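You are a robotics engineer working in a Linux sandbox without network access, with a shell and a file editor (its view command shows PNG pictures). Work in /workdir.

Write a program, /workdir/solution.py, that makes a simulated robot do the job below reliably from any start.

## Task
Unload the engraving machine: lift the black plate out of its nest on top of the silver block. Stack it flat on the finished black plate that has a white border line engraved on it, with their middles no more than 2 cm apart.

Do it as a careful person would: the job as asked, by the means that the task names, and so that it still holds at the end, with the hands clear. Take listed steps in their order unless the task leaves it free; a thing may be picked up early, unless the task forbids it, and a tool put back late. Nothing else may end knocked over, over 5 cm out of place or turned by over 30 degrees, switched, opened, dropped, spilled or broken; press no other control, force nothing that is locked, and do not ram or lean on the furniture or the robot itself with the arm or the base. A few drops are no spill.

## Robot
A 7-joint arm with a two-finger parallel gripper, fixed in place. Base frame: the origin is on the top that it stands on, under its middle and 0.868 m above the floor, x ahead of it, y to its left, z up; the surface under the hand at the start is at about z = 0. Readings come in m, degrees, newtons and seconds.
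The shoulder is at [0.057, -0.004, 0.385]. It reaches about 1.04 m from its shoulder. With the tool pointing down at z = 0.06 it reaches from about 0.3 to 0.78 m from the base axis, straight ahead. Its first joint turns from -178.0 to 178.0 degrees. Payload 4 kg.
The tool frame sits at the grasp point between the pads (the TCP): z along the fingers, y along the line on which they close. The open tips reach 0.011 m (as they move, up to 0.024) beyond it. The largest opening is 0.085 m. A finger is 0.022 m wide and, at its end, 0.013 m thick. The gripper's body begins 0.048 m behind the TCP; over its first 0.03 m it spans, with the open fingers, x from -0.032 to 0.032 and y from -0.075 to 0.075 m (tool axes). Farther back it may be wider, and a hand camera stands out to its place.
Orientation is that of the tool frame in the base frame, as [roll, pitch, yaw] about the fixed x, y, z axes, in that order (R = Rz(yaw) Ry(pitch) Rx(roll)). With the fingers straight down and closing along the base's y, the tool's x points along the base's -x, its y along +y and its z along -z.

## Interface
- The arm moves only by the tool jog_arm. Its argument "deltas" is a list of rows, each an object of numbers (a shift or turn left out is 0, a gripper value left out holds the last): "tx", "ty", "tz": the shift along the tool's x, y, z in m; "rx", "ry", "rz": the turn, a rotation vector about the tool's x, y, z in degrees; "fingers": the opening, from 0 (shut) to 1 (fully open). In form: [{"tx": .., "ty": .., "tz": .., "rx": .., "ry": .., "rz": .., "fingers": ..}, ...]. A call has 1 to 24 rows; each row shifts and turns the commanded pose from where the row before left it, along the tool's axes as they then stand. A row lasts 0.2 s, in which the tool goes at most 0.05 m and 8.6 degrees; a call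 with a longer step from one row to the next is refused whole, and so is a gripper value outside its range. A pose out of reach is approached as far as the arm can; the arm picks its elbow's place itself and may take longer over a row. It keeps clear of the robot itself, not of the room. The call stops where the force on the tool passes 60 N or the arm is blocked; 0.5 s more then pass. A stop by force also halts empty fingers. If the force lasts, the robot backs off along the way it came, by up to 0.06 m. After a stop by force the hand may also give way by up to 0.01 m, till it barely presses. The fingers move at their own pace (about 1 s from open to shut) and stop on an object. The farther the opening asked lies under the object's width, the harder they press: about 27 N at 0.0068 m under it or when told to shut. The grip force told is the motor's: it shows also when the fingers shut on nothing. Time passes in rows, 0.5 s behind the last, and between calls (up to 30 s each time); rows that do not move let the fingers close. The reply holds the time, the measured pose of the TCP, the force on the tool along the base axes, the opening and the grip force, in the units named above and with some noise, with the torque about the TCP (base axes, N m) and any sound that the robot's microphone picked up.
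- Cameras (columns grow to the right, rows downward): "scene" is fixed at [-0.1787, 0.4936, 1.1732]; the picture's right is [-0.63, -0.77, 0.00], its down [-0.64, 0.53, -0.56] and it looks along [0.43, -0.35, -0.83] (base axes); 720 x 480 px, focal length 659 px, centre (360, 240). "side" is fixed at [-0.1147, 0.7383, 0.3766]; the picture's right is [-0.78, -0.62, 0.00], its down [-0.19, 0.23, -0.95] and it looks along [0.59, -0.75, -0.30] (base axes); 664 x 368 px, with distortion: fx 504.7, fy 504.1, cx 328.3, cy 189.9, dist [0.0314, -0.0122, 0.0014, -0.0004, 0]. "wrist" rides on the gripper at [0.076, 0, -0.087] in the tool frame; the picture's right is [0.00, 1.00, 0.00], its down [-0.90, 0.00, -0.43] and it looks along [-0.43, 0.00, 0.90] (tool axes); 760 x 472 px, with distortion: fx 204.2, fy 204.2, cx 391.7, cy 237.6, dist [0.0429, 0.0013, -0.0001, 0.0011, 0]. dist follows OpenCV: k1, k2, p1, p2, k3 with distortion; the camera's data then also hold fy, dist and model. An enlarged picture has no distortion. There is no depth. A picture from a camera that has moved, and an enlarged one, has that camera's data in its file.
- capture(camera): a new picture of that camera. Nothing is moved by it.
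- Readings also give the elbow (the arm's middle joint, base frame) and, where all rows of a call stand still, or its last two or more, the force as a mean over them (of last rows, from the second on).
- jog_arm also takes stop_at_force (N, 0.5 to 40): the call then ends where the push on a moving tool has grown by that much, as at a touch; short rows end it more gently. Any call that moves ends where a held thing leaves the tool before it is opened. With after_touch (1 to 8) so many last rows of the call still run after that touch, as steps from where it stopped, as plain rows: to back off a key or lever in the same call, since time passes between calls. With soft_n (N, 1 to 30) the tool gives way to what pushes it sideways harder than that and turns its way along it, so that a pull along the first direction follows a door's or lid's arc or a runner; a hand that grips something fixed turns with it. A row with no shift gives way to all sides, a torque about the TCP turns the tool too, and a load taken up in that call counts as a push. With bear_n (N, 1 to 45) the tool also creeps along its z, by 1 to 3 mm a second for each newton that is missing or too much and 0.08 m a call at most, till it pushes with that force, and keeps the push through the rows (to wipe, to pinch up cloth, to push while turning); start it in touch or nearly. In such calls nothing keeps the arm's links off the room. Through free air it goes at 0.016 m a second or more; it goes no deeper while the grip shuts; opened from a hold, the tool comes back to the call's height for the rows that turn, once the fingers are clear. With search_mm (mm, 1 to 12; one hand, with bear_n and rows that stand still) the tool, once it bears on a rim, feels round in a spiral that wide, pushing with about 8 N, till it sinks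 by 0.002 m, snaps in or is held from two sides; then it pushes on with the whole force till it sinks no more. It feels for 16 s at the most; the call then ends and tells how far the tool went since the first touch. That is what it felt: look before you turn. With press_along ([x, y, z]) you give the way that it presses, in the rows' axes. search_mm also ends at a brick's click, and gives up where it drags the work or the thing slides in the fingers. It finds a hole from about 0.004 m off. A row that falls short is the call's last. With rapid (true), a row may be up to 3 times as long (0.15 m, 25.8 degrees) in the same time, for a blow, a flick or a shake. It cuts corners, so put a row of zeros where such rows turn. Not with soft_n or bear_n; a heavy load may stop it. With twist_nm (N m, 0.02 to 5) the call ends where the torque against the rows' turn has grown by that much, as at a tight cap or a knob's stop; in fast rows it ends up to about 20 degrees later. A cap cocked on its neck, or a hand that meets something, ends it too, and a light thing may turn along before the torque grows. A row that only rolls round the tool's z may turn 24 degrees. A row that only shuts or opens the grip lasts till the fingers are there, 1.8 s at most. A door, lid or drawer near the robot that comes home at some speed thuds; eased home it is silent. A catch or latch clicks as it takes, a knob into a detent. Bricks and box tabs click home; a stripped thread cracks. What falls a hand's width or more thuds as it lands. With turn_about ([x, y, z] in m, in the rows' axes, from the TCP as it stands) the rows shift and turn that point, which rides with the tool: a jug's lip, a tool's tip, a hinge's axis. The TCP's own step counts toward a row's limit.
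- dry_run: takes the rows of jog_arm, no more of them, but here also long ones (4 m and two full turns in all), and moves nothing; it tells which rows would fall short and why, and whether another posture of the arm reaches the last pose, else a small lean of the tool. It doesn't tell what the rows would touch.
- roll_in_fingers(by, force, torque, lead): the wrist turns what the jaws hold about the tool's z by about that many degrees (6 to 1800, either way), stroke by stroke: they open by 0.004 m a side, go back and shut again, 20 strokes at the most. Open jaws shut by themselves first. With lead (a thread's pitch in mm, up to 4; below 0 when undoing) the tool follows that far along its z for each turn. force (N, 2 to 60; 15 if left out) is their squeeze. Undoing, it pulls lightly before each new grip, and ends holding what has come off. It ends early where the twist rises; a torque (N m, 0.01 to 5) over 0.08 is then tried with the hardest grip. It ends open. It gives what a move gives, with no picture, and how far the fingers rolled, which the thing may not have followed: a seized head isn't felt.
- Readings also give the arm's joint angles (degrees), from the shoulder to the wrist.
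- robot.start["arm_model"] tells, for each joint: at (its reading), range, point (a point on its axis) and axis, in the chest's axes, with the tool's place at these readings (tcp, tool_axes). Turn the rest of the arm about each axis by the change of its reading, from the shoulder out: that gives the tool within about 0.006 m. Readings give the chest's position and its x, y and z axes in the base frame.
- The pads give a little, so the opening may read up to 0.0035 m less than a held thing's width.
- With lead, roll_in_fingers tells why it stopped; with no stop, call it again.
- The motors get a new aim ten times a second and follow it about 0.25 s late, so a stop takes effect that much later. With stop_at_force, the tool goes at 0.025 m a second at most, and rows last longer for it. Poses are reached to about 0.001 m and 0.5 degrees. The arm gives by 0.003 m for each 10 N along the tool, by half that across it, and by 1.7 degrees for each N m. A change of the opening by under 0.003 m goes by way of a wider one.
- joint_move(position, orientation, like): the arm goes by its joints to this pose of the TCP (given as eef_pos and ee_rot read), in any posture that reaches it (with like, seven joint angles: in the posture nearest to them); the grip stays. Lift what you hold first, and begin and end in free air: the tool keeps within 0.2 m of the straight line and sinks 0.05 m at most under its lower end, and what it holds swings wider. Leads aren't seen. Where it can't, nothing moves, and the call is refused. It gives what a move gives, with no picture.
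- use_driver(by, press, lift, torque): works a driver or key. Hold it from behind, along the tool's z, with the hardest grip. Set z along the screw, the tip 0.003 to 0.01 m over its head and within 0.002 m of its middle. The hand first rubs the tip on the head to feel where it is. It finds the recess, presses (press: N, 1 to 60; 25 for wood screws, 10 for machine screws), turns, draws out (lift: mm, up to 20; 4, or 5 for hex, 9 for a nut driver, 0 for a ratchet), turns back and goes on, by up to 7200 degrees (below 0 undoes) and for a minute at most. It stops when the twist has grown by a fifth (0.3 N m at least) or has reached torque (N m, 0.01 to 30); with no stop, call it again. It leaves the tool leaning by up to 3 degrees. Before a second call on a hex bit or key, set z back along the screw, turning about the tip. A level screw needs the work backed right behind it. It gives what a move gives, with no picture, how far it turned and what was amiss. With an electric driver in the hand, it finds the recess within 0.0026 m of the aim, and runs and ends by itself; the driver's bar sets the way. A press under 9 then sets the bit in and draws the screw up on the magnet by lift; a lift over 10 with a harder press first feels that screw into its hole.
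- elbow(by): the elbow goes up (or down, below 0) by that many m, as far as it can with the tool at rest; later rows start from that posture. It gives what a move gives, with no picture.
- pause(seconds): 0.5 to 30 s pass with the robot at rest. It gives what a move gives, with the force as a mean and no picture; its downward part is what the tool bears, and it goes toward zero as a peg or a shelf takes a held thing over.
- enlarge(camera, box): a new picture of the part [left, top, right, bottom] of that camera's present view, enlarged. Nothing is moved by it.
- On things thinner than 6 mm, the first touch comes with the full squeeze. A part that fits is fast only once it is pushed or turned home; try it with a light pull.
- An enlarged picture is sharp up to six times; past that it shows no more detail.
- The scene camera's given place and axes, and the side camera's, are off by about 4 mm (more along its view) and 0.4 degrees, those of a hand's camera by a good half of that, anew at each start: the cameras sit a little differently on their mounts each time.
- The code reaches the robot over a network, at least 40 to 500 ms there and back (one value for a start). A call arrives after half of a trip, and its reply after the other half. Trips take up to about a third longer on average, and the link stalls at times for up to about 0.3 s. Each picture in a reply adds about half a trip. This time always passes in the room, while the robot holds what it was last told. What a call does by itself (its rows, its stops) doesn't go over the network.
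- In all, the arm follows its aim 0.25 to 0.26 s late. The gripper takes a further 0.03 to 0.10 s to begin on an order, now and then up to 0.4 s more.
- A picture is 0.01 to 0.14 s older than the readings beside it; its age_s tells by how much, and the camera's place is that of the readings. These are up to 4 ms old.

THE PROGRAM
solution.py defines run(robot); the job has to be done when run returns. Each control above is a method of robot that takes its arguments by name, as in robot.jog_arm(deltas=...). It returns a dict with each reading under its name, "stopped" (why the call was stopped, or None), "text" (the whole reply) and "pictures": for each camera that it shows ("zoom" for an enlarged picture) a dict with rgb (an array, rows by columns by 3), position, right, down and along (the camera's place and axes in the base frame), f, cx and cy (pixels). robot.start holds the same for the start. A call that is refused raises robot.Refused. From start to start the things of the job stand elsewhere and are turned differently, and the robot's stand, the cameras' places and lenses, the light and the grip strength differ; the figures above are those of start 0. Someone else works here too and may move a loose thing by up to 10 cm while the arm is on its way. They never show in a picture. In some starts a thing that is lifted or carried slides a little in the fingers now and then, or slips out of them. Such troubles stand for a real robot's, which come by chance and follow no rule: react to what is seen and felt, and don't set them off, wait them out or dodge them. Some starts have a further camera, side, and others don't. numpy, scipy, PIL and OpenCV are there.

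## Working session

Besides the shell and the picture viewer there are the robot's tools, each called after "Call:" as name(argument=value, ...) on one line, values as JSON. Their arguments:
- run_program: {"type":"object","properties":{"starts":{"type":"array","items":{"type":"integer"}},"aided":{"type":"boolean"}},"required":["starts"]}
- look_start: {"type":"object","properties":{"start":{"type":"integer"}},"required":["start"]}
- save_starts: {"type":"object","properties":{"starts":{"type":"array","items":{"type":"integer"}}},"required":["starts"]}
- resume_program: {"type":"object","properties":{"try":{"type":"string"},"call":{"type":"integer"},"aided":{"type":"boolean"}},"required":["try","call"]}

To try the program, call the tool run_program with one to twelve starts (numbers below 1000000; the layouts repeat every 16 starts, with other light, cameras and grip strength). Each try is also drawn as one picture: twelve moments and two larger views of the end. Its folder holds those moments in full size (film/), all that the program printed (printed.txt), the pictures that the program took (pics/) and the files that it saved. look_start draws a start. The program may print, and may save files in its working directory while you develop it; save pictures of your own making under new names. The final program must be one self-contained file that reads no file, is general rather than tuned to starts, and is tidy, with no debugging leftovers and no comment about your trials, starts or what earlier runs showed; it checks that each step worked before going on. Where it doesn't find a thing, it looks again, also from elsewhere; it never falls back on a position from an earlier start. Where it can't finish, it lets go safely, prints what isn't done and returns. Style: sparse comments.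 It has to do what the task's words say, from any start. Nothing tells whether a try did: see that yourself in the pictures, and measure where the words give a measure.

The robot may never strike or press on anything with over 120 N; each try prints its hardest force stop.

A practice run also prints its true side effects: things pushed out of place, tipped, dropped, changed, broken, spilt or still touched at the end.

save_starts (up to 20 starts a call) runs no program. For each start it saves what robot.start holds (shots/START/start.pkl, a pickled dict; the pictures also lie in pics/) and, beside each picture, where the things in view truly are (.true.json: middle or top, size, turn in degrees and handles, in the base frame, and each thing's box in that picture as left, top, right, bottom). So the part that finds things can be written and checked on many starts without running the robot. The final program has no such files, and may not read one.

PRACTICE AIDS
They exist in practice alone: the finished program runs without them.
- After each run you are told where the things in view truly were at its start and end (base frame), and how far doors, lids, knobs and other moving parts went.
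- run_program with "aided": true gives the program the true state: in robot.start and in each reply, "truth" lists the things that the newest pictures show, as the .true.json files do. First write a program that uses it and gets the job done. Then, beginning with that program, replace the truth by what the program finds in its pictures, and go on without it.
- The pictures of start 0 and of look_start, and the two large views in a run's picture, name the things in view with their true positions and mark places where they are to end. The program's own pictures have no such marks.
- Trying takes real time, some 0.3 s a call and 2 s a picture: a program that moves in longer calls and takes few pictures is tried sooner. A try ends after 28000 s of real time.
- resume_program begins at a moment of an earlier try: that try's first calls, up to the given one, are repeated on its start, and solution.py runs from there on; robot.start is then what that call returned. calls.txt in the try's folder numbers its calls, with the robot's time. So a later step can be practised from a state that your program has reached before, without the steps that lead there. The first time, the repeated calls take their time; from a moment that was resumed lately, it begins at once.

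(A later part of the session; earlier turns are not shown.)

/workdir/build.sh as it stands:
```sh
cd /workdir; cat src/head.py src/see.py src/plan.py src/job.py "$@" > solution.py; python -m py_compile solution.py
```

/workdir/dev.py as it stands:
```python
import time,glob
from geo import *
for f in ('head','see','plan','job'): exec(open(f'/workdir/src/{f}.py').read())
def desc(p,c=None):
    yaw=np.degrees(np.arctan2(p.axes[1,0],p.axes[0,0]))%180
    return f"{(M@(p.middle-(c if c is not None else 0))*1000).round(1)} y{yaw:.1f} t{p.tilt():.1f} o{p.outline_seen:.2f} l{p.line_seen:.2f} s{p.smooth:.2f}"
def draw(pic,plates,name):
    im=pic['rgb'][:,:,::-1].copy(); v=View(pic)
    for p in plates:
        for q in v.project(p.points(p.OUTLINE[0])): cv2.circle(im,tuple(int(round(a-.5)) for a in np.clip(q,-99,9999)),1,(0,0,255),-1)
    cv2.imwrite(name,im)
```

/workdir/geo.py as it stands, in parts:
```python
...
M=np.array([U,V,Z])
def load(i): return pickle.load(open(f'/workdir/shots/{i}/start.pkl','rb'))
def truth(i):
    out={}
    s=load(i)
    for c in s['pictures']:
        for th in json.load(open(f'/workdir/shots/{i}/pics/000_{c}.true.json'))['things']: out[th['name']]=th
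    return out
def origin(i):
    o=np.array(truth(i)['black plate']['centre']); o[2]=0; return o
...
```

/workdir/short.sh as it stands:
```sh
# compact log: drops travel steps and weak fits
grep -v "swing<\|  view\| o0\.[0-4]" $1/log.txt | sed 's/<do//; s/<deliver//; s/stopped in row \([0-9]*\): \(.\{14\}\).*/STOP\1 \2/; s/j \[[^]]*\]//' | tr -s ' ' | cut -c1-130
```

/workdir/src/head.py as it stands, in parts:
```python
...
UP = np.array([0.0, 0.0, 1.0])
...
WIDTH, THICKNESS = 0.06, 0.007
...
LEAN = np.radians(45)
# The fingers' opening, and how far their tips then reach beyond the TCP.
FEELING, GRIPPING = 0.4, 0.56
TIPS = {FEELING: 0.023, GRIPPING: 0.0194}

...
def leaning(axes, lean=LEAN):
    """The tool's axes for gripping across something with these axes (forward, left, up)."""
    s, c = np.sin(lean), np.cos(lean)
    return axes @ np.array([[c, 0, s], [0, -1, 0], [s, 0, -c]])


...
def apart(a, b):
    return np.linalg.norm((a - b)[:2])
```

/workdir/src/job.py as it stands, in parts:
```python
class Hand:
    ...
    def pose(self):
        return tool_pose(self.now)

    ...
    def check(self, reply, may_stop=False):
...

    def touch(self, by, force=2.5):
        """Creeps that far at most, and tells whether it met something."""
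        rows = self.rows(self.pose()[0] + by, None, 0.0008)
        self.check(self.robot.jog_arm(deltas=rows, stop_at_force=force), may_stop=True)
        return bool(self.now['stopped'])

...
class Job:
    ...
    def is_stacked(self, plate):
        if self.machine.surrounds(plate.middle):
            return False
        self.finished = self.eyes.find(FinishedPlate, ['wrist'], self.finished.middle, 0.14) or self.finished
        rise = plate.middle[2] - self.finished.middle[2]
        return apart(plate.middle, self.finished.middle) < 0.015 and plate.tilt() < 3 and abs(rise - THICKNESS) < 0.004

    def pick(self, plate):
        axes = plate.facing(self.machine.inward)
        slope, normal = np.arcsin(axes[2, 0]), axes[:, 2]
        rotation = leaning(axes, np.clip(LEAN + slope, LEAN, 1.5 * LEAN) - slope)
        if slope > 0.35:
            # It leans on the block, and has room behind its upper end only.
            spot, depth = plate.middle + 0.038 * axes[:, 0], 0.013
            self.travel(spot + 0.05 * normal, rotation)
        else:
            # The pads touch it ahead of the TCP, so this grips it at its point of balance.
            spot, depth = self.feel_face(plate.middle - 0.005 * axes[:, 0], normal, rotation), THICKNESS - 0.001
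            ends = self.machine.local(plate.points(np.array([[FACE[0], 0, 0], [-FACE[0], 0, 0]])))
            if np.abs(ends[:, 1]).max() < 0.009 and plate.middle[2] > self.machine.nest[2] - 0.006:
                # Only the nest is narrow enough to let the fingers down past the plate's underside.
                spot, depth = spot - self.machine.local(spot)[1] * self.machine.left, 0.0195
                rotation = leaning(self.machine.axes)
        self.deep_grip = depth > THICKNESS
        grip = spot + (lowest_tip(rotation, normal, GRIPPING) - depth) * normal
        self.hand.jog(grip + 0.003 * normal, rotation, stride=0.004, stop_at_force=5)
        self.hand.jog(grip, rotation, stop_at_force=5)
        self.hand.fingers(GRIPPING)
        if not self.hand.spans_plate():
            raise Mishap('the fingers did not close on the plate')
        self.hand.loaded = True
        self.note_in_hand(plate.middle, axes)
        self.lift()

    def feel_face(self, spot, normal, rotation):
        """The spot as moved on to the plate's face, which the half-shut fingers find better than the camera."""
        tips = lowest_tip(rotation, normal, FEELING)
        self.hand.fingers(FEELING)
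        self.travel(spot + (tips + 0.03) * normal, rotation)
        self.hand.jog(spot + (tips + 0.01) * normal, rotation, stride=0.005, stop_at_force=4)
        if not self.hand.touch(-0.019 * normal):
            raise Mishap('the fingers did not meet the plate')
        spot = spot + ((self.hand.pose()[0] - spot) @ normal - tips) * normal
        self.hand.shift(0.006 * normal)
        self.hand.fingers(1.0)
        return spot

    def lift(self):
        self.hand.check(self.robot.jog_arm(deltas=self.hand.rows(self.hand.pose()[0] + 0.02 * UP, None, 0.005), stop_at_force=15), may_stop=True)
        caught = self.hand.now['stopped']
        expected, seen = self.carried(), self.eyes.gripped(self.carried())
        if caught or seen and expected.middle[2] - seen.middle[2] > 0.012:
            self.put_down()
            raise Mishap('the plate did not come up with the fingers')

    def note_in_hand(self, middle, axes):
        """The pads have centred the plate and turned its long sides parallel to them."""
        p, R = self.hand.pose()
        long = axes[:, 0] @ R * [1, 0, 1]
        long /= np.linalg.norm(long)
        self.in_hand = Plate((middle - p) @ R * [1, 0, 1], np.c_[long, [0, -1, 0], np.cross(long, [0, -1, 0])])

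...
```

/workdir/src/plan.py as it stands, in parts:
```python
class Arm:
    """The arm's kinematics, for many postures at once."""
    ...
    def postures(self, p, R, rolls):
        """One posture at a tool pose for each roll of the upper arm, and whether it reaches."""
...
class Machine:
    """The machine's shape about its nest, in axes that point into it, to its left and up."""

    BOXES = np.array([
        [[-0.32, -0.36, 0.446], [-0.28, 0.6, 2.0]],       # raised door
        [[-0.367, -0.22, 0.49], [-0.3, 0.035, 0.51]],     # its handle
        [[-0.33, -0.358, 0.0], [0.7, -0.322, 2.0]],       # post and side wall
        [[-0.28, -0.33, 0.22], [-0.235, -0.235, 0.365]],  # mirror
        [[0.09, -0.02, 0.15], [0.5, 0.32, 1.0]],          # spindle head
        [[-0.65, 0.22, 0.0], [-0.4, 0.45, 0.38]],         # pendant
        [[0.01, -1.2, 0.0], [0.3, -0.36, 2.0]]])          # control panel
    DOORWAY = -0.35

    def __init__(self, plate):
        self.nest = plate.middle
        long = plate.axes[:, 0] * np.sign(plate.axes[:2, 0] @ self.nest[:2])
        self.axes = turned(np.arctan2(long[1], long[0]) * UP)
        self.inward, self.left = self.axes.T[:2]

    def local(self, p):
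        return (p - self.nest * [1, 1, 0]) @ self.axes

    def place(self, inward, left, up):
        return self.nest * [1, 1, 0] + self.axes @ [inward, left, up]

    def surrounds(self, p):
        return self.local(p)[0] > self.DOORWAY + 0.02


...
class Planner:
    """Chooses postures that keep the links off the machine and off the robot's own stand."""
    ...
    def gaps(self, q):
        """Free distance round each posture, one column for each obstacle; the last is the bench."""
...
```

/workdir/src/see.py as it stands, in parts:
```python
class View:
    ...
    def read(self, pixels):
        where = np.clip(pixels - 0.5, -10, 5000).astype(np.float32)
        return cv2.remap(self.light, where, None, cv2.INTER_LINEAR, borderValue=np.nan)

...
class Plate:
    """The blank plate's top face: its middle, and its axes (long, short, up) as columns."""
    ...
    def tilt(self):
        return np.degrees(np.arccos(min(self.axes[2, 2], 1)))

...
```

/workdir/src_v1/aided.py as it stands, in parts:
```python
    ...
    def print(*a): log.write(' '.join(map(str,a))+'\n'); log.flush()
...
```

```bash
cd /workdir; cat > tlean.py <<'E'
from dev import *
for i in range(16):
    s=load(i); arm=Arm(s); m=Machine(Plate(origin(i)+[0,0,.056],M.T)); pl=Planner(arm,m); e=np.array(truth(i)['engraved plate']['centre'])*[1,1,0]+[0,0,.028]
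    out=[]
    for lean in 45,35,20,0:
        q,ok=arm.postures(e,leaning(m.axes,np.radians(lean)),pl.ROLLS)
        g=np.where(ok,pl.gaps(q)[:,:-1].min(1),-1); good=np.degrees(pl.ROLLS[g>.02])
        out.append(f"{g.max()*1000:3.0f}@{np.degrees(pl.ROLLS[g.argmax()]):3.0f} [{good.min() if len(good) else 0:3.0f},{good.max() if len(good) else 0:3.0f}]")
    print(f"{i:2d}",origin(i)[:2].round(2),e[:2].round(2),' | '.join(out))
E
python tlean.py
```

```text
 0 [0.83 0.02] [0.34 0.31] 100@-15 [-15, 35] | 113@-20 [-20, 40] | 122@-20 [-20, 55] | 122@  0 [-20,105]
 1 [ 0.79 -0.02] [0.3  0.27]  72@  0 [  0, 25] |  83@  0 [  0, 30] | 102@ -5 [ -5, 45] | 112@ -5 [-20,100]
 2 [0.83 0.02] [0.34 0.31] 100@-15 [-15, 35] | 114@-20 [-20, 40] | 122@-20 [-20, 55] | 122@  0 [-20,105]
 3 [ 0.79 -0.02] [0.24 0.25]  42@  5 [-20, 15] |  42@ 10 [-20, 20] |  46@ 10 [-20, 35] |  55@  5 [-20, 65]
 4 [ 0.79 -0.02] [0.3  0.28]  74@  0 [  0, 25] |  93@ -5 [ -5, 35] | 112@-15 [-15, 50] | 121@  0 [-20,100]
 5 [ 0.79 -0.02] [0.24 0.25]  43@  5 [-20, 15] |  44@ 10 [-20, 20] |  48@ 20 [-20, 35] |  58@  5 [-20, 70]
 6 [0.83 0.02] [0.32 0.24]  73@  5 [  5, 30] |  94@  0 [  0, 40] | 115@ -5 [ -5, 55] | 119@ 10 [-20,100]
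 7 [0.86 0.05] [0.3  0.34]  96@-20 [-20, 25] | 103@-20 [-20, 30] | 116@-20 [-20, 45] | 122@-10 [-20, 75]
 8 [0.86 0.12] [0.36 0.4 ] 101@-20 [-20, 45] | 108@-20 [-20, 50] | 116@-15 [-20, 60] | 114@  5 [-20,110]
 9 [0.86 0.05] [0.36 0.33] 108@-20 [-20, 40] | 115@-20 [-20, 45] | 120@-15 [-20, 65] | 122@  0 [-20,105]
10 [ 0.79 -0.02] [0.24 0.26]  43@  5 [  5, 15] |  42@  5 [-20, 20] |  44@ 15 [-20, 30] |  51@  5 [-20, 60]
11 [ 0.79 -0.02] [0.31 0.28]  83@ -5 [ -5, 25] |  94@ -5 [ -5, 35] | 115@-15 [-15, 50] | 122@  0 [-20,100]
12 [ 0.76 -0.05] [0.26 0.23]  40@-20 [-20, 15] |  44@ 10 [-20, 25] |  52@-20 [-20, 40] |  67@  5 [-20, 80]
13 [ 0.79 -0.02] [0.3  0.27]  73@  0 [  0, 25] |  93@ -5 [ -5, 35] | 108@-10 [-10, 45] | 117@  5 [-20,100]
14 [ 0.76 -0.05] [0.26 0.23]  40@-15 [-20, 15] |  44@-15 [-20, 25] |  52@-20 [-20, 40] |  67@  5 [-20, 80]
15 [ 0.79 -0.02] [0.3  0.27]  73@  0 [  0, 25] |  93@ -5 [ -5, 35] | 108@-10 [-10, 50] | 117@  0 [-20,100]
```

```bash
cd /workdir; cat > tlean2.py <<'E'
from dev import *
for i in (0,1,3,7,8,14):
    s=load(i); arm=Arm(s); m=Machine(Plate(origin(i)+[0,0,.056],M.T)); pl=Planner(arm,m)
    out=[]
    for lean in 0,20:
      for u in -.285,-.33,-.38,-.45:
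        r=[]
        for v in 0,-.15:
          g=1
          for z in .02,.08:
            q,ok=arm.postures(m.place(u,v,z),leaning(m.axes,np.radians(lean)),pl.ROLLS)
            g=np.minimum(g,np.where(ok,pl.gaps(q)[:,:-1].min(1),-1))
          r.append(f"{g.max()*1000:.0f}@{np.degrees(pl.ROLLS[g.argmax()]):.0f}")
        out.append(','.join(r))
      out.append('|')
    print(f"{i:2d}",' '.join(out))
E
python tlean2.py; for r in runs/014_start10 runs/014_start72 runs/012_start19; do grep "place\|put_down" $r/log.txt | cut -c1-120 | tail -6; done
```

```text
 0 11@115,11@110 12@90,12@90 32@90,38@90 80@90,85@65 | 50@100,30@70 83@100,48@100 106@40,80@25 120@5,122@0 |
 1 11@115,11@105 12@90,12@95 34@90,37@95 82@90,85@60 | 53@95,30@60 86@100,48@70 105@35,80@20 120@5,118@5 |
 3 11@115,11@95 12@90,12@95 34@90,37@95 82@90,85@60 | 53@95,30@70 86@100,48@40 105@35,80@40 119@5,118@5 |
 7 11@115,11@110 12@90,12@90 30@90,37@90 78@90,83@70 | 47@100,30@60 80@105,48@95 105@45,80@30 118@10,122@0 |
 8 12@115,12@115 12@90,12@90 28@90,33@90 76@90,79@60 | 44@105,30@35 76@105,48@60 105@45,80@35 114@15,114@5 |
14 11@110,11@105 12@90,12@95 37@90,37@60 83@70,85@65 | 56@95,30@75 87@70,48@30 105@35,80@30 119@5,116@5 |
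74.0 touch<put_down<deliver [-21.5 349.2  31. ] j3 17.2 gap13@10 F [-0.4 -0.1  1. ] w 0.0598 36.8 stopped in row 10: the
74.8 jog<put_down<deliver [-21.5 348.2  31.3] j3 17.1 gap13@10 F [ 0.8  0.4 -2.3] w 0.0598 36.7  
75.9 fingers<put_down<deliver [-21.7 348.4  32.2] j3 17.3 gap12@10 F [ 1.5 -0.1 -0.6] w 0.0852 0.0  
77.3 jog<put_down<deliver [-21.7 348.3  72.3] j3 18.0 gap10@10 F [-0.4 -0.4 -0.5] w 0.0852 0.1  
90.7 touch<put_down<deliver [-30.1 529.3  32.1] j3 11.8 gap64@10 F [-0.2 -0.1  1.6] w 0.06 41.2 stopped in row 7: the fo
91.6 jog<put_down<deliver [-30.1 529.3  33.2] j3 11.8 gap64@10 F [ 0.6  0.7 -1. ] w 0.06 40.5  
93.0 fingers<put_down<deliver [-30.  529.2  33.4] j3 12.0 gap64@10 F [ 0.6 -0.6 -0.4] w 0.0852 0.0  
94.5 jog<put_down<deliver [-31.8 530.6  74.6] j3 12.1 gap64@10 F [-0.4  0.4  0.3] w 0.0852 0.1  
79.9 touch<put_down<deliver [-582.4 -198.6   32. ] j3 17.1 gap9@10 F [-0.4 -0.1  0.7] w 0.06 42.7 stopped in row 10: the
80.9 jog<put_down<deliver [-582.5 -198.4   32.9] j3 18.0 gap7@10 F [ 0.4  0.4 -0.5] w 0.06 43.0  
82.2 fingers<put_down<deliver [-582.4 -198.6   32.9] j3 18.0 gap7@10 F [ 0.5 -0.1  0.3] w 0.0851 0.0  
83.8 jog<put_down<deliver [-582.4 -197.9   73.2] j3 18.7 gap6@10 F [-0.8  0.9  0.1] w 0.0851 0.0  
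```

```bash
cd /workdir; python - <<'E'
import re
p='src/head.py'; s=open(p).read()
s=s.replace("FEELING, GRIPPING = 0.4, 0.56\nTIPS = {FEELING: 0.023, GRIPPING: 0.0194}","FEELING, GRIPPING = 0.15, 0.56\nTIPS = {FEELING: 0.024, GRIPPING: 0.0194}")
open(p,'w').write(s)
p='src/plan.py'; s=open(p).read()
s=s.replace("""    DOORWAY = -0.35
""","""    DOORWAY, WELL = -0.35, -0.2
""")
s=s.replace("""        return self.local(p)[0] > self.DOORWAY + 0.02
""","""        return self.local(p)[0] > self.WELL

    def lean_at(self, p):
        \"\"\"The most upright hand that has room under the door.\"\"\"
        return np.interp(self.local(p)[0], [-0.45, -0.28, self.WELL], [0, 0.45 * LEAN, LEAN])
""")
open(p,'w').write(s)
p='src/job.py'; s=open(p).read()
s=s.replace("""        rise = plate.middle[2] - self.finished.middle[2]
        return apart(plate.middle, self.finished.middle) < 0.015 and plate.tilt() < 3 and abs(rise - THICKNESS) < 0.004
""","""        return apart(plate.middle, self.finished.middle) < 0.015 and plate.tilt() < 3
""")
s=s.replace("""        rotation = leaning(axes, np.clip(LEAN + slope, LEAN, 1.5 * LEAN) - slope)
""","""        rotation = leaning(axes, self.machine.lean_at(plate.middle) + np.clip(slope, 0, LEAN / 2) - slope)
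""")
s=s.replace("""            spot, depth = self.feel_face(plate.middle - 0.005 * axes[:, 0], normal, rotation), THICKNESS - 0.001
""","""            balance = plate.middle - 0.007 * (rotation[:, 2] @ axes[:, 0]) * axes[:, 0]
            spot, depth = self.feel_face(balance, normal, rotation), THICKNESS - 0.001
""")
s=s.replace("half-shut fingers","nearly shut fingers")
s=s.replace("""    def touch(self, by, force=2.5):
        \"\"\"Creeps that far at most, and tells whether it met something.\"\"\"
        rows = self.rows(self.pose()[0] + by, None, 0.0008)
""","""    def touch(self, by, force=2.5, stride=0.0008):
        \"\"\"Creeps that far at most, and tells whether it met something.\"\"\"
        rows = self.rows(self.pose()[0] + by, None, stride)
""")
s=s.replace("""        self.hand.check(self.robot.jog_arm(deltas=self.hand.rows(self.hand.pose()[0] + 0.02 * UP, None, 0.005), stop_at_force=15), may_stop=True)
        caught = self.hand.now['stopped']
""","""        caught = self.hand.touch(0.02 * UP, force=15, stride=0.005)
""")
open(p,'w').write(s)
E
grep -n "surrounds" src/job.py; sh build.sh src/devlog.py
```

```text
146:        places.sort(key=lambda place: apart(place, expected) - 0.15 * self.machine.surrounds(place))
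151:                if not sure(plate) and self.machine.surrounds(place):
161:        if self.machine.surrounds(plate.middle):
233:        if self.machine.surrounds(self.hand.pose()[0]) and not self.deep_grip:
242:        if self.machine.surrounds(self.hand.pose()[0]):
```

Call:
run_program(starts=[0,1,14,28,40], aided=true)

```text
start 0: the program ran to its end; ended at 113 s after 68 calls; force stops 0; side effects: none; picture: runs/017_start0/film.png
truly, at the start (base frame, m): black plate middle [0.826, 0.018, 0.053], turned -135.0 degrees; engraved plate middle [0.335, 0.307, 0.008], turned -135.0 degrees; program dial middle [0.4, -0.471, 0.205], turned to 0.0 degrees (shut 0.0, open -120.0); start button middle [0.412, -0.468, 0.1], slid to -0.0 (shut 0.0, open 0.004); feed dial middle [0.333, -0.538, 0.205], turned to -60.0 degrees (shut 0.0, open -120.0); hold button middle [0.373, -0.507, 0.1], slid to -0.0 (shut 0.0, open 0.004); buffer tray middle [0.328, -0.294, 0.007], turned -135.0 degrees; reset button middle [0.334, -0.546, 0.1], slid to -0.0 (shut 0.0, open 0.004); engraving bit middle [0.199, -0.451, 0.032], turned -135.0 degrees; home button middle [0.295, -0.585, 0.1], slid to -0.0 (shut 0.0, open 0.004); infeed tray middle [0.243, -0.11, 0.007], turned -135.0 degrees; engraving bit middle [0.177, -0.474, 0.032], turned -135.0 degrees; reject tray middle [0.243, -0.528, 0.01], turned -135.0 degrees; bit block middle [0.165, -0.485, 0.012], turned -135.0 degrees; warm up button middle [0.256, -0.624, 0.1], slid to -0.0 (shut 0.0, open 0.004)
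truly, at the end (base frame, m): black plate middle [0.333, 0.306, 0.015], turned -135.0 degrees; engraved plate middle [0.335, 0.307, 0.008], turned -135.0 degrees; outfeed tray middle [0.335, 0.307, 0.007], turned -135.0 degrees; step knob middle [0.596, 0.665, 0.133], turned to -0.0 degrees (shut 0.0, open -90.0)
truly, parts that move: program dial turns from 0 (shut) to -120 (open) degrees: 0 at the start, 0 to 0 on the way, 0 at the end; start button slides from 0 (shut) to 4 (open) mm: -0 at the start, -0 to -0 on the way, -0 at the end; feed dial turns from 0 (shut) to -120 (open) degrees: -60 at the start, -60 to -60 on the way, -60 at the end; hold button slides from 0 (shut) to 4 (open) mm: -0 at the start, -0 to -0 on the way, -0 at the end; reset button slides from 0 (shut) to 4 (open) mm: -0 at the start, -0 to -0 on the way, -0 at the end; home button slides from 0 (shut) to 4 (open) mm: -0 at the start, -0 to -0 on the way, -0 at the end; warm up button slides from 0 (shut) to 4 (open) mm: -0 at the start, -0 to -0 on the way, -0 at the end; pendant handwheel turns from 0 (shut) to 360 (open) degrees: -0 at the start, -0 to -0 on the way, -0 at the end
Done: the plate lies on the finished plate.

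start 1: the program ran to its end; ended at 88 s after 62 calls; force stops 0; side effects: none; picture: runs/017_start1/film.png
truly, at the start (base frame, m): black plate middle [0.79, -0.017, 0.053], turned -135.0 degrees; engraved plate middle [0.296, 0.268, 0.008], turned -135.0 degrees; pendant handwheel middle [0.602, 0.578, 0.197], turned to -0.0 degrees (shut 0.0, open 360.0); handwheel pendant middle [0.595, 0.582, 0.154], turned -139.0 degrees; axis knob middle [0.584, 0.61, 0.162], turned to -0.0 degrees (shut 0.0, open -135.0); outfeed tray middle [0.296, 0.268, 0.007], turned -135.0 degrees; step knob middle [0.561, 0.629, 0.133], turned to -0.0 degrees (shut 0.0, open -90.0); sliding guard middle [0.635, 0.274, 0.679], slid to 0.45 (shut 0.0, open 0.45)
truly, at the end (base frame, m): black plate middle [0.295, 0.268, 0.015], turned -135.0 degrees; engraved plate middle [0.296, 0.268, 0.008], turned -135.0 degrees; outfeed tray middle [0.296, 0.268, 0.007], turned -135.0 degrees
truly, parts that move: pendant handwheel turns from 0 (shut) to 360 (open) degrees: -0 at the start, -0 to -0 on the way, -0 at the end; axis knob turns from 0 (shut) to -135 (open) degrees: -0 at the start, -0 to -0 on the way, -0 at the end; step knob turns from 0 (shut) to -90 (open) degrees: -0 at the start, -0 to -0 on the way, -0 at the end; sliding guard slides from 0 (shut) to 450 (open) mm: 450 at the start, 450 to 450 on the way, 450 at the end; machine table slides from 0 (shut) to 228 (open) mm: 0 at the start, 0 to 0 on the way, 0 at the end; spindle nose turns from 0 (shut) to 360 (open) degrees: 0 at the start, 0 to 0 on the way, 0 at the end; spindle head slides from 0 (shut) to 60 (open) mm: -0 at the start, -0 to -0 on the way, -0 at the end
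Done: the plate lies on the finished plate.

start 14: the program ran to its end; ended at 98 s after 62 calls; force stops 0; side effects: none; picture: runs/017_start14/film.png
truly, at the start (base frame, m): black plate middle [0.755, -0.053, 0.053], turned -135.0 degrees; engraved plate middle [0.255, 0.227, 0.008], turned -135.0 degrees; outfeed tray middle [0.255, 0.227, 0.007], turned -135.0 degrees; pendant handwheel middle [0.566, 0.543, 0.197], turned to -0.0 degrees (shut 0.0, open 360.0); handwheel pendant middle [0.56, 0.546, 0.154], turned -139.0 degrees; axis knob middle [0.548, 0.575, 0.162], turned to -0.0 degrees (shut 0.0, open -135.0); step knob middle [0.526, 0.594, 0.133], turned to -0.0 degrees (shut 0.0, open -90.0); sliding guard middle [0.6, 0.239, 0.679], slid to 0.45 (shut 0.0, open 0.45); pendant cord middle [0.744, 0.548, 0.197]
truly, at the end (base frame, m): black plate middle [0.254, 0.224, 0.015], turned -135.0 degrees; engraved plate middle [0.255, 0.227, 0.008], turned -135.0 degrees; outfeed tray middle [0.255, 0.227, 0.007], turned -135.0 degrees
truly, parts that move: pendant handwheel turns from 0 (shut) to 360 (open) degrees: -0 at the start, -0 to -0 on the way, -0 at the end; axis knob turns from 0 (shut) to -135 (open) degrees: -0 at the start, -0 to -0 on the way, -0 at the end; step knob turns from 0 (shut) to -90 (open) degrees: -0 at the start, -0 to -0 on the way, -0 at the end; sliding guard slides from 0 (shut) to 450 (open) mm: 450 at the start, 450 to 450 on the way, 450 at the end; machine table slides from 0 (shut) to 228 (open) mm: 0 at the start, 0 to 0 on the way, 0 at the end; spindle head slides from 0 (shut) to 60 (open) mm: -0 at the start, -0 to -0 on the way, -0 at the end; spindle nose turns from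 0 (shut) to 360 (open) degrees: 0 at the start, 0 to 0 on the way, 0 at the end
Done: the plate lies on the finished plate.

start 28: the program ran to its end; ended at 106 s after 67 calls; force stops 0; side effects: none; picture: runs/017_start28/film.png
truly, at the start (base frame, m): black plate middle [0.755, -0.053, 0.053], turned -135.0 degrees; engraved plate middle [0.255, 0.227, 0.008], turned -135.0 degrees; outfeed tray middle [0.255, 0.227, 0.007], turned -135.0 degrees; pendant handwheel middle [0.566, 0.543, 0.197], turned to -0.0 degrees (shut 0.0, open 360.0); handwheel pendant middle [0.56, 0.546, 0.154], turned -139.0 degrees; axis knob middle [0.548, 0.575, 0.162], turned to -0.0 degrees (shut 0.0, open -135.0); step knob middle [0.526, 0.594, 0.133], turned to -0.0 degrees (shut 0.0, open -90.0); sliding guard middle [0.6, 0.239, 0.679], slid to 0.45 (shut 0.0, open 0.45); pendant cord middle [0.744, 0.548, 0.197]
truly, at the end (base frame, m): black plate middle [0.256, 0.227, 0.015], turned -136.0 degrees; engraved plate middle [0.255, 0.227, 0.008], turned -135.0 degrees; outfeed tray middle [0.255, 0.227, 0.007], turned -135.0 degrees
truly, parts that move: pendant handwheel turns from 0 (shut) to 360 (open) degrees: -0 at the start, -0 to -0 on the way, -0 at the end; axis knob turns from 0 (shut) to -135 (open) degrees: -0 at the start, -0 to -0 on the way, -0 at the end; step knob turns from 0 (shut) to -90 (open) degrees: -0 at the start, -0 to -0 on the way, -0 at the end; sliding guard slides from 0 (shut) to 450 (open) mm: 450 at the start, 450 to 450 on the way, 450 at the end; machine table slides from 0 (shut) to 228 (open) mm: 0 at the start, 0 to 0 on the way, 0 at the end; spindle head slides from 0 (shut) to 60 (open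) mm: -0 at the start, -0 to -0 on the way, -0 at the end; spindle nose turns from 0 (shut) to 360 (open) degrees: 0 at the start, 0 to 0 on the way, 0 at the end
Done: the plate lies on the finished plate.

start 40: the program ran to its end; ended at 98 s after 67 calls; force stops 0; side effects: none; picture: runs/017_start40/film.png
truly, at the start (base frame, m): black plate middle [0.861, 0.124, 0.053], turned -135.0 degrees; engraved plate middle [0.355, 0.397, 0.008], turned -135.0 degrees; outfeed tray middle [0.355, 0.397, 0.007], turned -135.0 degrees
truly, at the end (base frame, m): black plate middle [0.355, 0.396, 0.015], turned -135.0 degrees; engraved plate middle [0.355, 0.397, 0.008], turned -135.0 degrees; outfeed tray middle [0.355, 0.397, 0.007], turned -135.0 degrees
truly, parts that move: pendant handwheel turns from 0 (shut) to 360 (open) degrees: -0 at the start, -0 to -0 on the way, -0 at the end; axis knob turns from 0 (shut) to -135 (open) degrees: -0 at the start, -0 to -0 on the way, -0 at the end; step knob turns from 0 (shut) to -90 (open) degrees: -0 at the start, -0 to -0 on the way, -0 at the end; machine table slides from 0 (shut) to 228 (open) mm: 0 at the start, 0 to 0 on the way, -0 at the end; spindle head slides from 0 (shut) to 60 (open) mm: -0 at the start, -0 to -0 on the way, -0 at the end; spindle nose turns from 0 (shut) to 360 (open) degrees: 0 at the start, 0 to 0 on the way, 0 at the end
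Done: the plate lies on the finished plate.
```

```bash
cd /workdir; sh short.sh runs/017_start14 | tail -36; for s in 0 1 28 40; do echo == $s; sh short.sh runs/017_start$s | grep "touch<\|gripped\|lift"; grep -o "gap[-0-9]*@[0-9]*" runs/017_start$s/log.txt | sed 's/gap//' | sort -n | head -1; done
```

```text
 TRUE black plate [ 0. 0. 52.] -135.0 0
53.8 jog<feel_face<pick [-4.8 0. 86.9] gap60@0 F [-0.2 -0.2 -0.9] w 0.0132 0.2 
 TRUE black plate [ 0. 0. 53.] -135.0 0
55.6 fingers<feel_face<pick [-4.9 0.1 87. ] gap60@0 F [-0.2 -0.2 0.2] w 0.0849 0.1 
57.7 jog<pick [-5.7 -1.3 61.5] gap75@4 F [0.3 0.1 0. ] w 0.0849 0.0 
58.6 jog<pick [-5.9 -0.5 58.3] gap76@4 F [ 0.6 -1.1 -0.2] w 0.0849 0.0 
60.0 fingers<pick [-5.5 -0.1 58.7] gap75@4 F [1.8 1.5 0.8] w 0.06 44.2 
61.7 touch<lift<pick [-3.6 -1.9 77.4] gap66@0 F [ 1. 0.3 -0.7] w 0.06 45.5 
 TRUE black plate [ 1.4 -1.4 72. ] -135.0 0
 gripped [-0.8 -2.4 75.8] y135.5 t1.8 o0.54 l0.05 s0.94 guess [ 1.6 -1.9 73.9]
66.2 jog<leave_machine [-351.9 2.8 78.9] gap37@10 F [ 0. 0. -1.2] w 0.06 45.0 
 TRUE black plate [-346.5 2.8 73. ] -135.0 0
 TRUE black plate [-408.7 -8.5 68. ] -135.0 0
 TRUE black plate [-470.9 -18.4 64. ] -135.0 0
 TRUE black plate [-533.2 -29.7 60. ] -135.0 0
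 TRUE black plate [-595.4 -39.6 56. ] -135.0 0
 fit Fin [-551.7 -157.6 10. ] y135.0 t0.1 o1.00 l1.00 s1.00
 TRUE black plate [-574.9 -98.3 54. ] -135.0 0
 TRUE black plate [-551.5 -158.4 53. ] -135.0 2
 gripped [-551.7 -158.7 55.4] y134.7 t1.6 o0.62 l0.04 s0.99 guess [-551.4 -158. 56.2]
81.7 jog<place [-557.3 -156.2 43.5] gap21@10 F [ 0.2 0.4 -0.1] w 0.06 44.8 
 TRUE black plate [-552.3 -156.3 37. ] -135.0 1
82.5 jog<place [-556.8 -156.7 41.4] gap18@10 F [-0.1 -0.6 -0.9] w 0.06 45.2 
 TRUE black plate [-551.5 -157. 35. ] -135.0 0
86.2 touch<put_down<place [-555.9 -156.5 31.9] gap13@10 F [0.4 0.3 0.5] w 0.06 44.9 STOP15 the force on t
 TRUE black plate [-550.8 -156.3 25. ] -135.0 0
87.1 jog<put_down<place [-555.9 -156.8 32.8] gap13@10 F [-0.1 0.2 -0.1] w 0.06 45.0 
 TRUE black plate [-550.8 -156.3 26. ] -135.0 0
88.3 fingers<put_down<place [-555.9 -156.7 32.5] gap14@10 F [-0.8 -0.5 -0.5] w 0.0853 0.0 
 TRUE black plate [-550.1 -158.4 15. ] -135.0 0
90.0 jog<put_down<place [-554.9 -158.3 72.5] gap12@10 F [-0.3 0. -0.6] w 0.0853 0.2 
90.9 fingers<find_blank [-554.9 -158.3 72.1] gap12@10 F [ 0.1 -0.2 -0.1] w 0.0853 0.2 
 fit Pla [-549.9 -159.5 16.2] y134.5 t0.3 o1.00 l0.00 s1.00
 fit Pla [-549.9 -159.5 16.2] y134.5 t0.3 o1.00 l0.00 s1.00
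 fit Fin [-583.4 -158.9 69.1] y134.5 t0.1 o0.70 l0.46 s0.92
 fit Fin [-583.4 -158.9 69.1] y134.5 t0.1 o0.71 l0.45 s0.93
== 0
68.5 touch<feel_face<pick [-6.3 -4.2 80.8] gap70@0 F [-0.6 -0.7 1.5] w 0.013 0.0 STOP15 the force on t
77.4 touch<lift<pick [-6.4 -4. 78. ] gap69@0 F [-0.7 -1. -1.4] w 0.06 27.1 
 gripped [-0.9 -7.5 74.6] y135.0 t0.5 o0.52 l0.05 s0.92 guess [-1.1 -3.9 74.6]
 gripped [-552.7 -151.4 55.4] y135.2 t3.3 o0.66 l0.06 s0.95 guess [-552.7 -147.6 57.5]
101.4 touch<put_down<place [-558.3 -144.2 32. ] gap63@10 F [-0.6 0.1 -0.2] w 0.06 26.8 STOP16 the force on t
44@0
== 1
47.0 touch<feel_face<pick [-4.1 -1. 80.7] gap68@0 F [-0.3 -0.6 -0.1] w 0.0134 0.1 STOP13 the force on t
55.5 touch<lift<pick [-3.9 -1.9 78.5] gap67@0 F [ 0.6 -0. -1. ] w 0.06 29.3 
 gripped [ 0.2 -3.2 73.4] y134.9 t0.1 o0.60 l0.02 s0.94 guess [ 1.2 -1.9 73.3]
 gripped [-550.8 -151.6 50.3] y135.2 t5.0 o0.63 l0.12 s0.93 guess [-550.8 -150.1 53.2]
77.6 touch<put_down<place [-555.8 -147.8 31.7] gap56@10 F [ 0.7 0. -0.4] w 0.06 29.4 STOP14 the force on t
43@10
== 28
58.5 touch<feel_face<pick [-3.7 -0.2 80.9] gap66@0 F [0.4 0.4 0.3] w 0.0127 0.1 STOP17 the force on t
67.5 touch<lift<pick [-2.4 -1.7 77.5] gap65@0 F [ 0.1 0.2 -1.3] w 0.0601 26.8 
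 gripped [ 1.1 -3.1 78.3] y135.3 t1.1 o0.57 l0.06 s0.91 guess [ 2.3 -1.7 76.3]
 gripped [-552. -158.6 61.7] y134.9 t0.2 o0.64 l0.07 s0.98 guess [-551. -157.8 61.7]
93.2 touch<put_down<place [-553.9 -155.4 31. ] gap13@10 F [-0.1 0.9 -0.7] w 0.0601 26.6 STOP19 the force on t
11@10
== 40
55.0 touch<feel_face<pick [-3.5 -0.6 80.8] gap47@2 F [0.2 0.8 0.6] w 0.0132 0.1 STOP19 the force on t
64.2 touch<lift<pick [-4.2 -0.5 77.9] gap47@2 F [ 0.2 -0.8 -0.7] w 0.0605 27.2 
 gripped [ 0.1 -1.7 78.8] y135.0 t0.8 o0.63 l0.04 s0.94 guess [ 0.7 -0.5 78.8]
 gripped [-551.5 -168. 63.8] y134.9 t1.4 o0.65 l0.02 s0.98 guess [-550.6 -166.7 64.6]
86.8 touch<put_down<place [-552.8 -166.2 31.8] gap58@10 F [-0.2 -0.4 1.2] w 0.0605 27.9 STOP21 the force on t
38@0
```

```bash
cd /workdir; python - <<'E'
p='src/job.py'; s=open(p).read()
s=s.replace("""        self.note_in_hand(plate.middle, axes)
""","""        self.note_in_hand(plate.middle + (spot - plate.middle) @ normal * normal, axes)
""")
open(p,'w').write(s)
E
sh build.sh src/devlog.py
cat > stat.sh <<'E'
# one line per try: time, least gap, side camera, retries, last true poses
for d in "$@"; do
echo "$(basename $d) gap$(grep -o 'gap[-0-9]*@[0-9]*' $d/log.txt | sed 's/gap//' | sort -n | head -1) side$(ls $d/pics 2>/dev/null | grep -c side.png) | $(grep -v Done $d/printed.txt | cut -c15-60 | tr '\n' ';') $(grep 'TRUE black' $d/log.txt | tail -1 | tr -s ' ' | cut -c18-) $(grep 'TRUE engr' $d/log.txt | tail -1 | tr -s ' '| cut -c21-)"
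done
E
sh stat.sh runs/017_*
```

```text
017_start0 gap44@0 side1 |   [-552.3 -145. 15. ] -135.0 0  [-551.5 -142.8 8. ] -135.0 0
017_start1 gap43@10 side1 |   [-551.5 -148.5 15. ] -135.0 0  [-550.8 -147.8 8. ] -135.0 0
017_start14 gap12@10 side1 |   [-550.1 -158.4 15. ] -135.0 0  [-551.5 -155.6 8. ] -135.0 0
017_start28 gap11@10 side2 |   [-550.8 -154.9 15. ] -136.0 0  [-551.5 -155.6 8. ] -135.0 0
017_start40 gap38@0 side2 |   [-550.1 -165.5 15. ] -135.0 0  [-550.8 -164.8 8. ] -135.0 0
```

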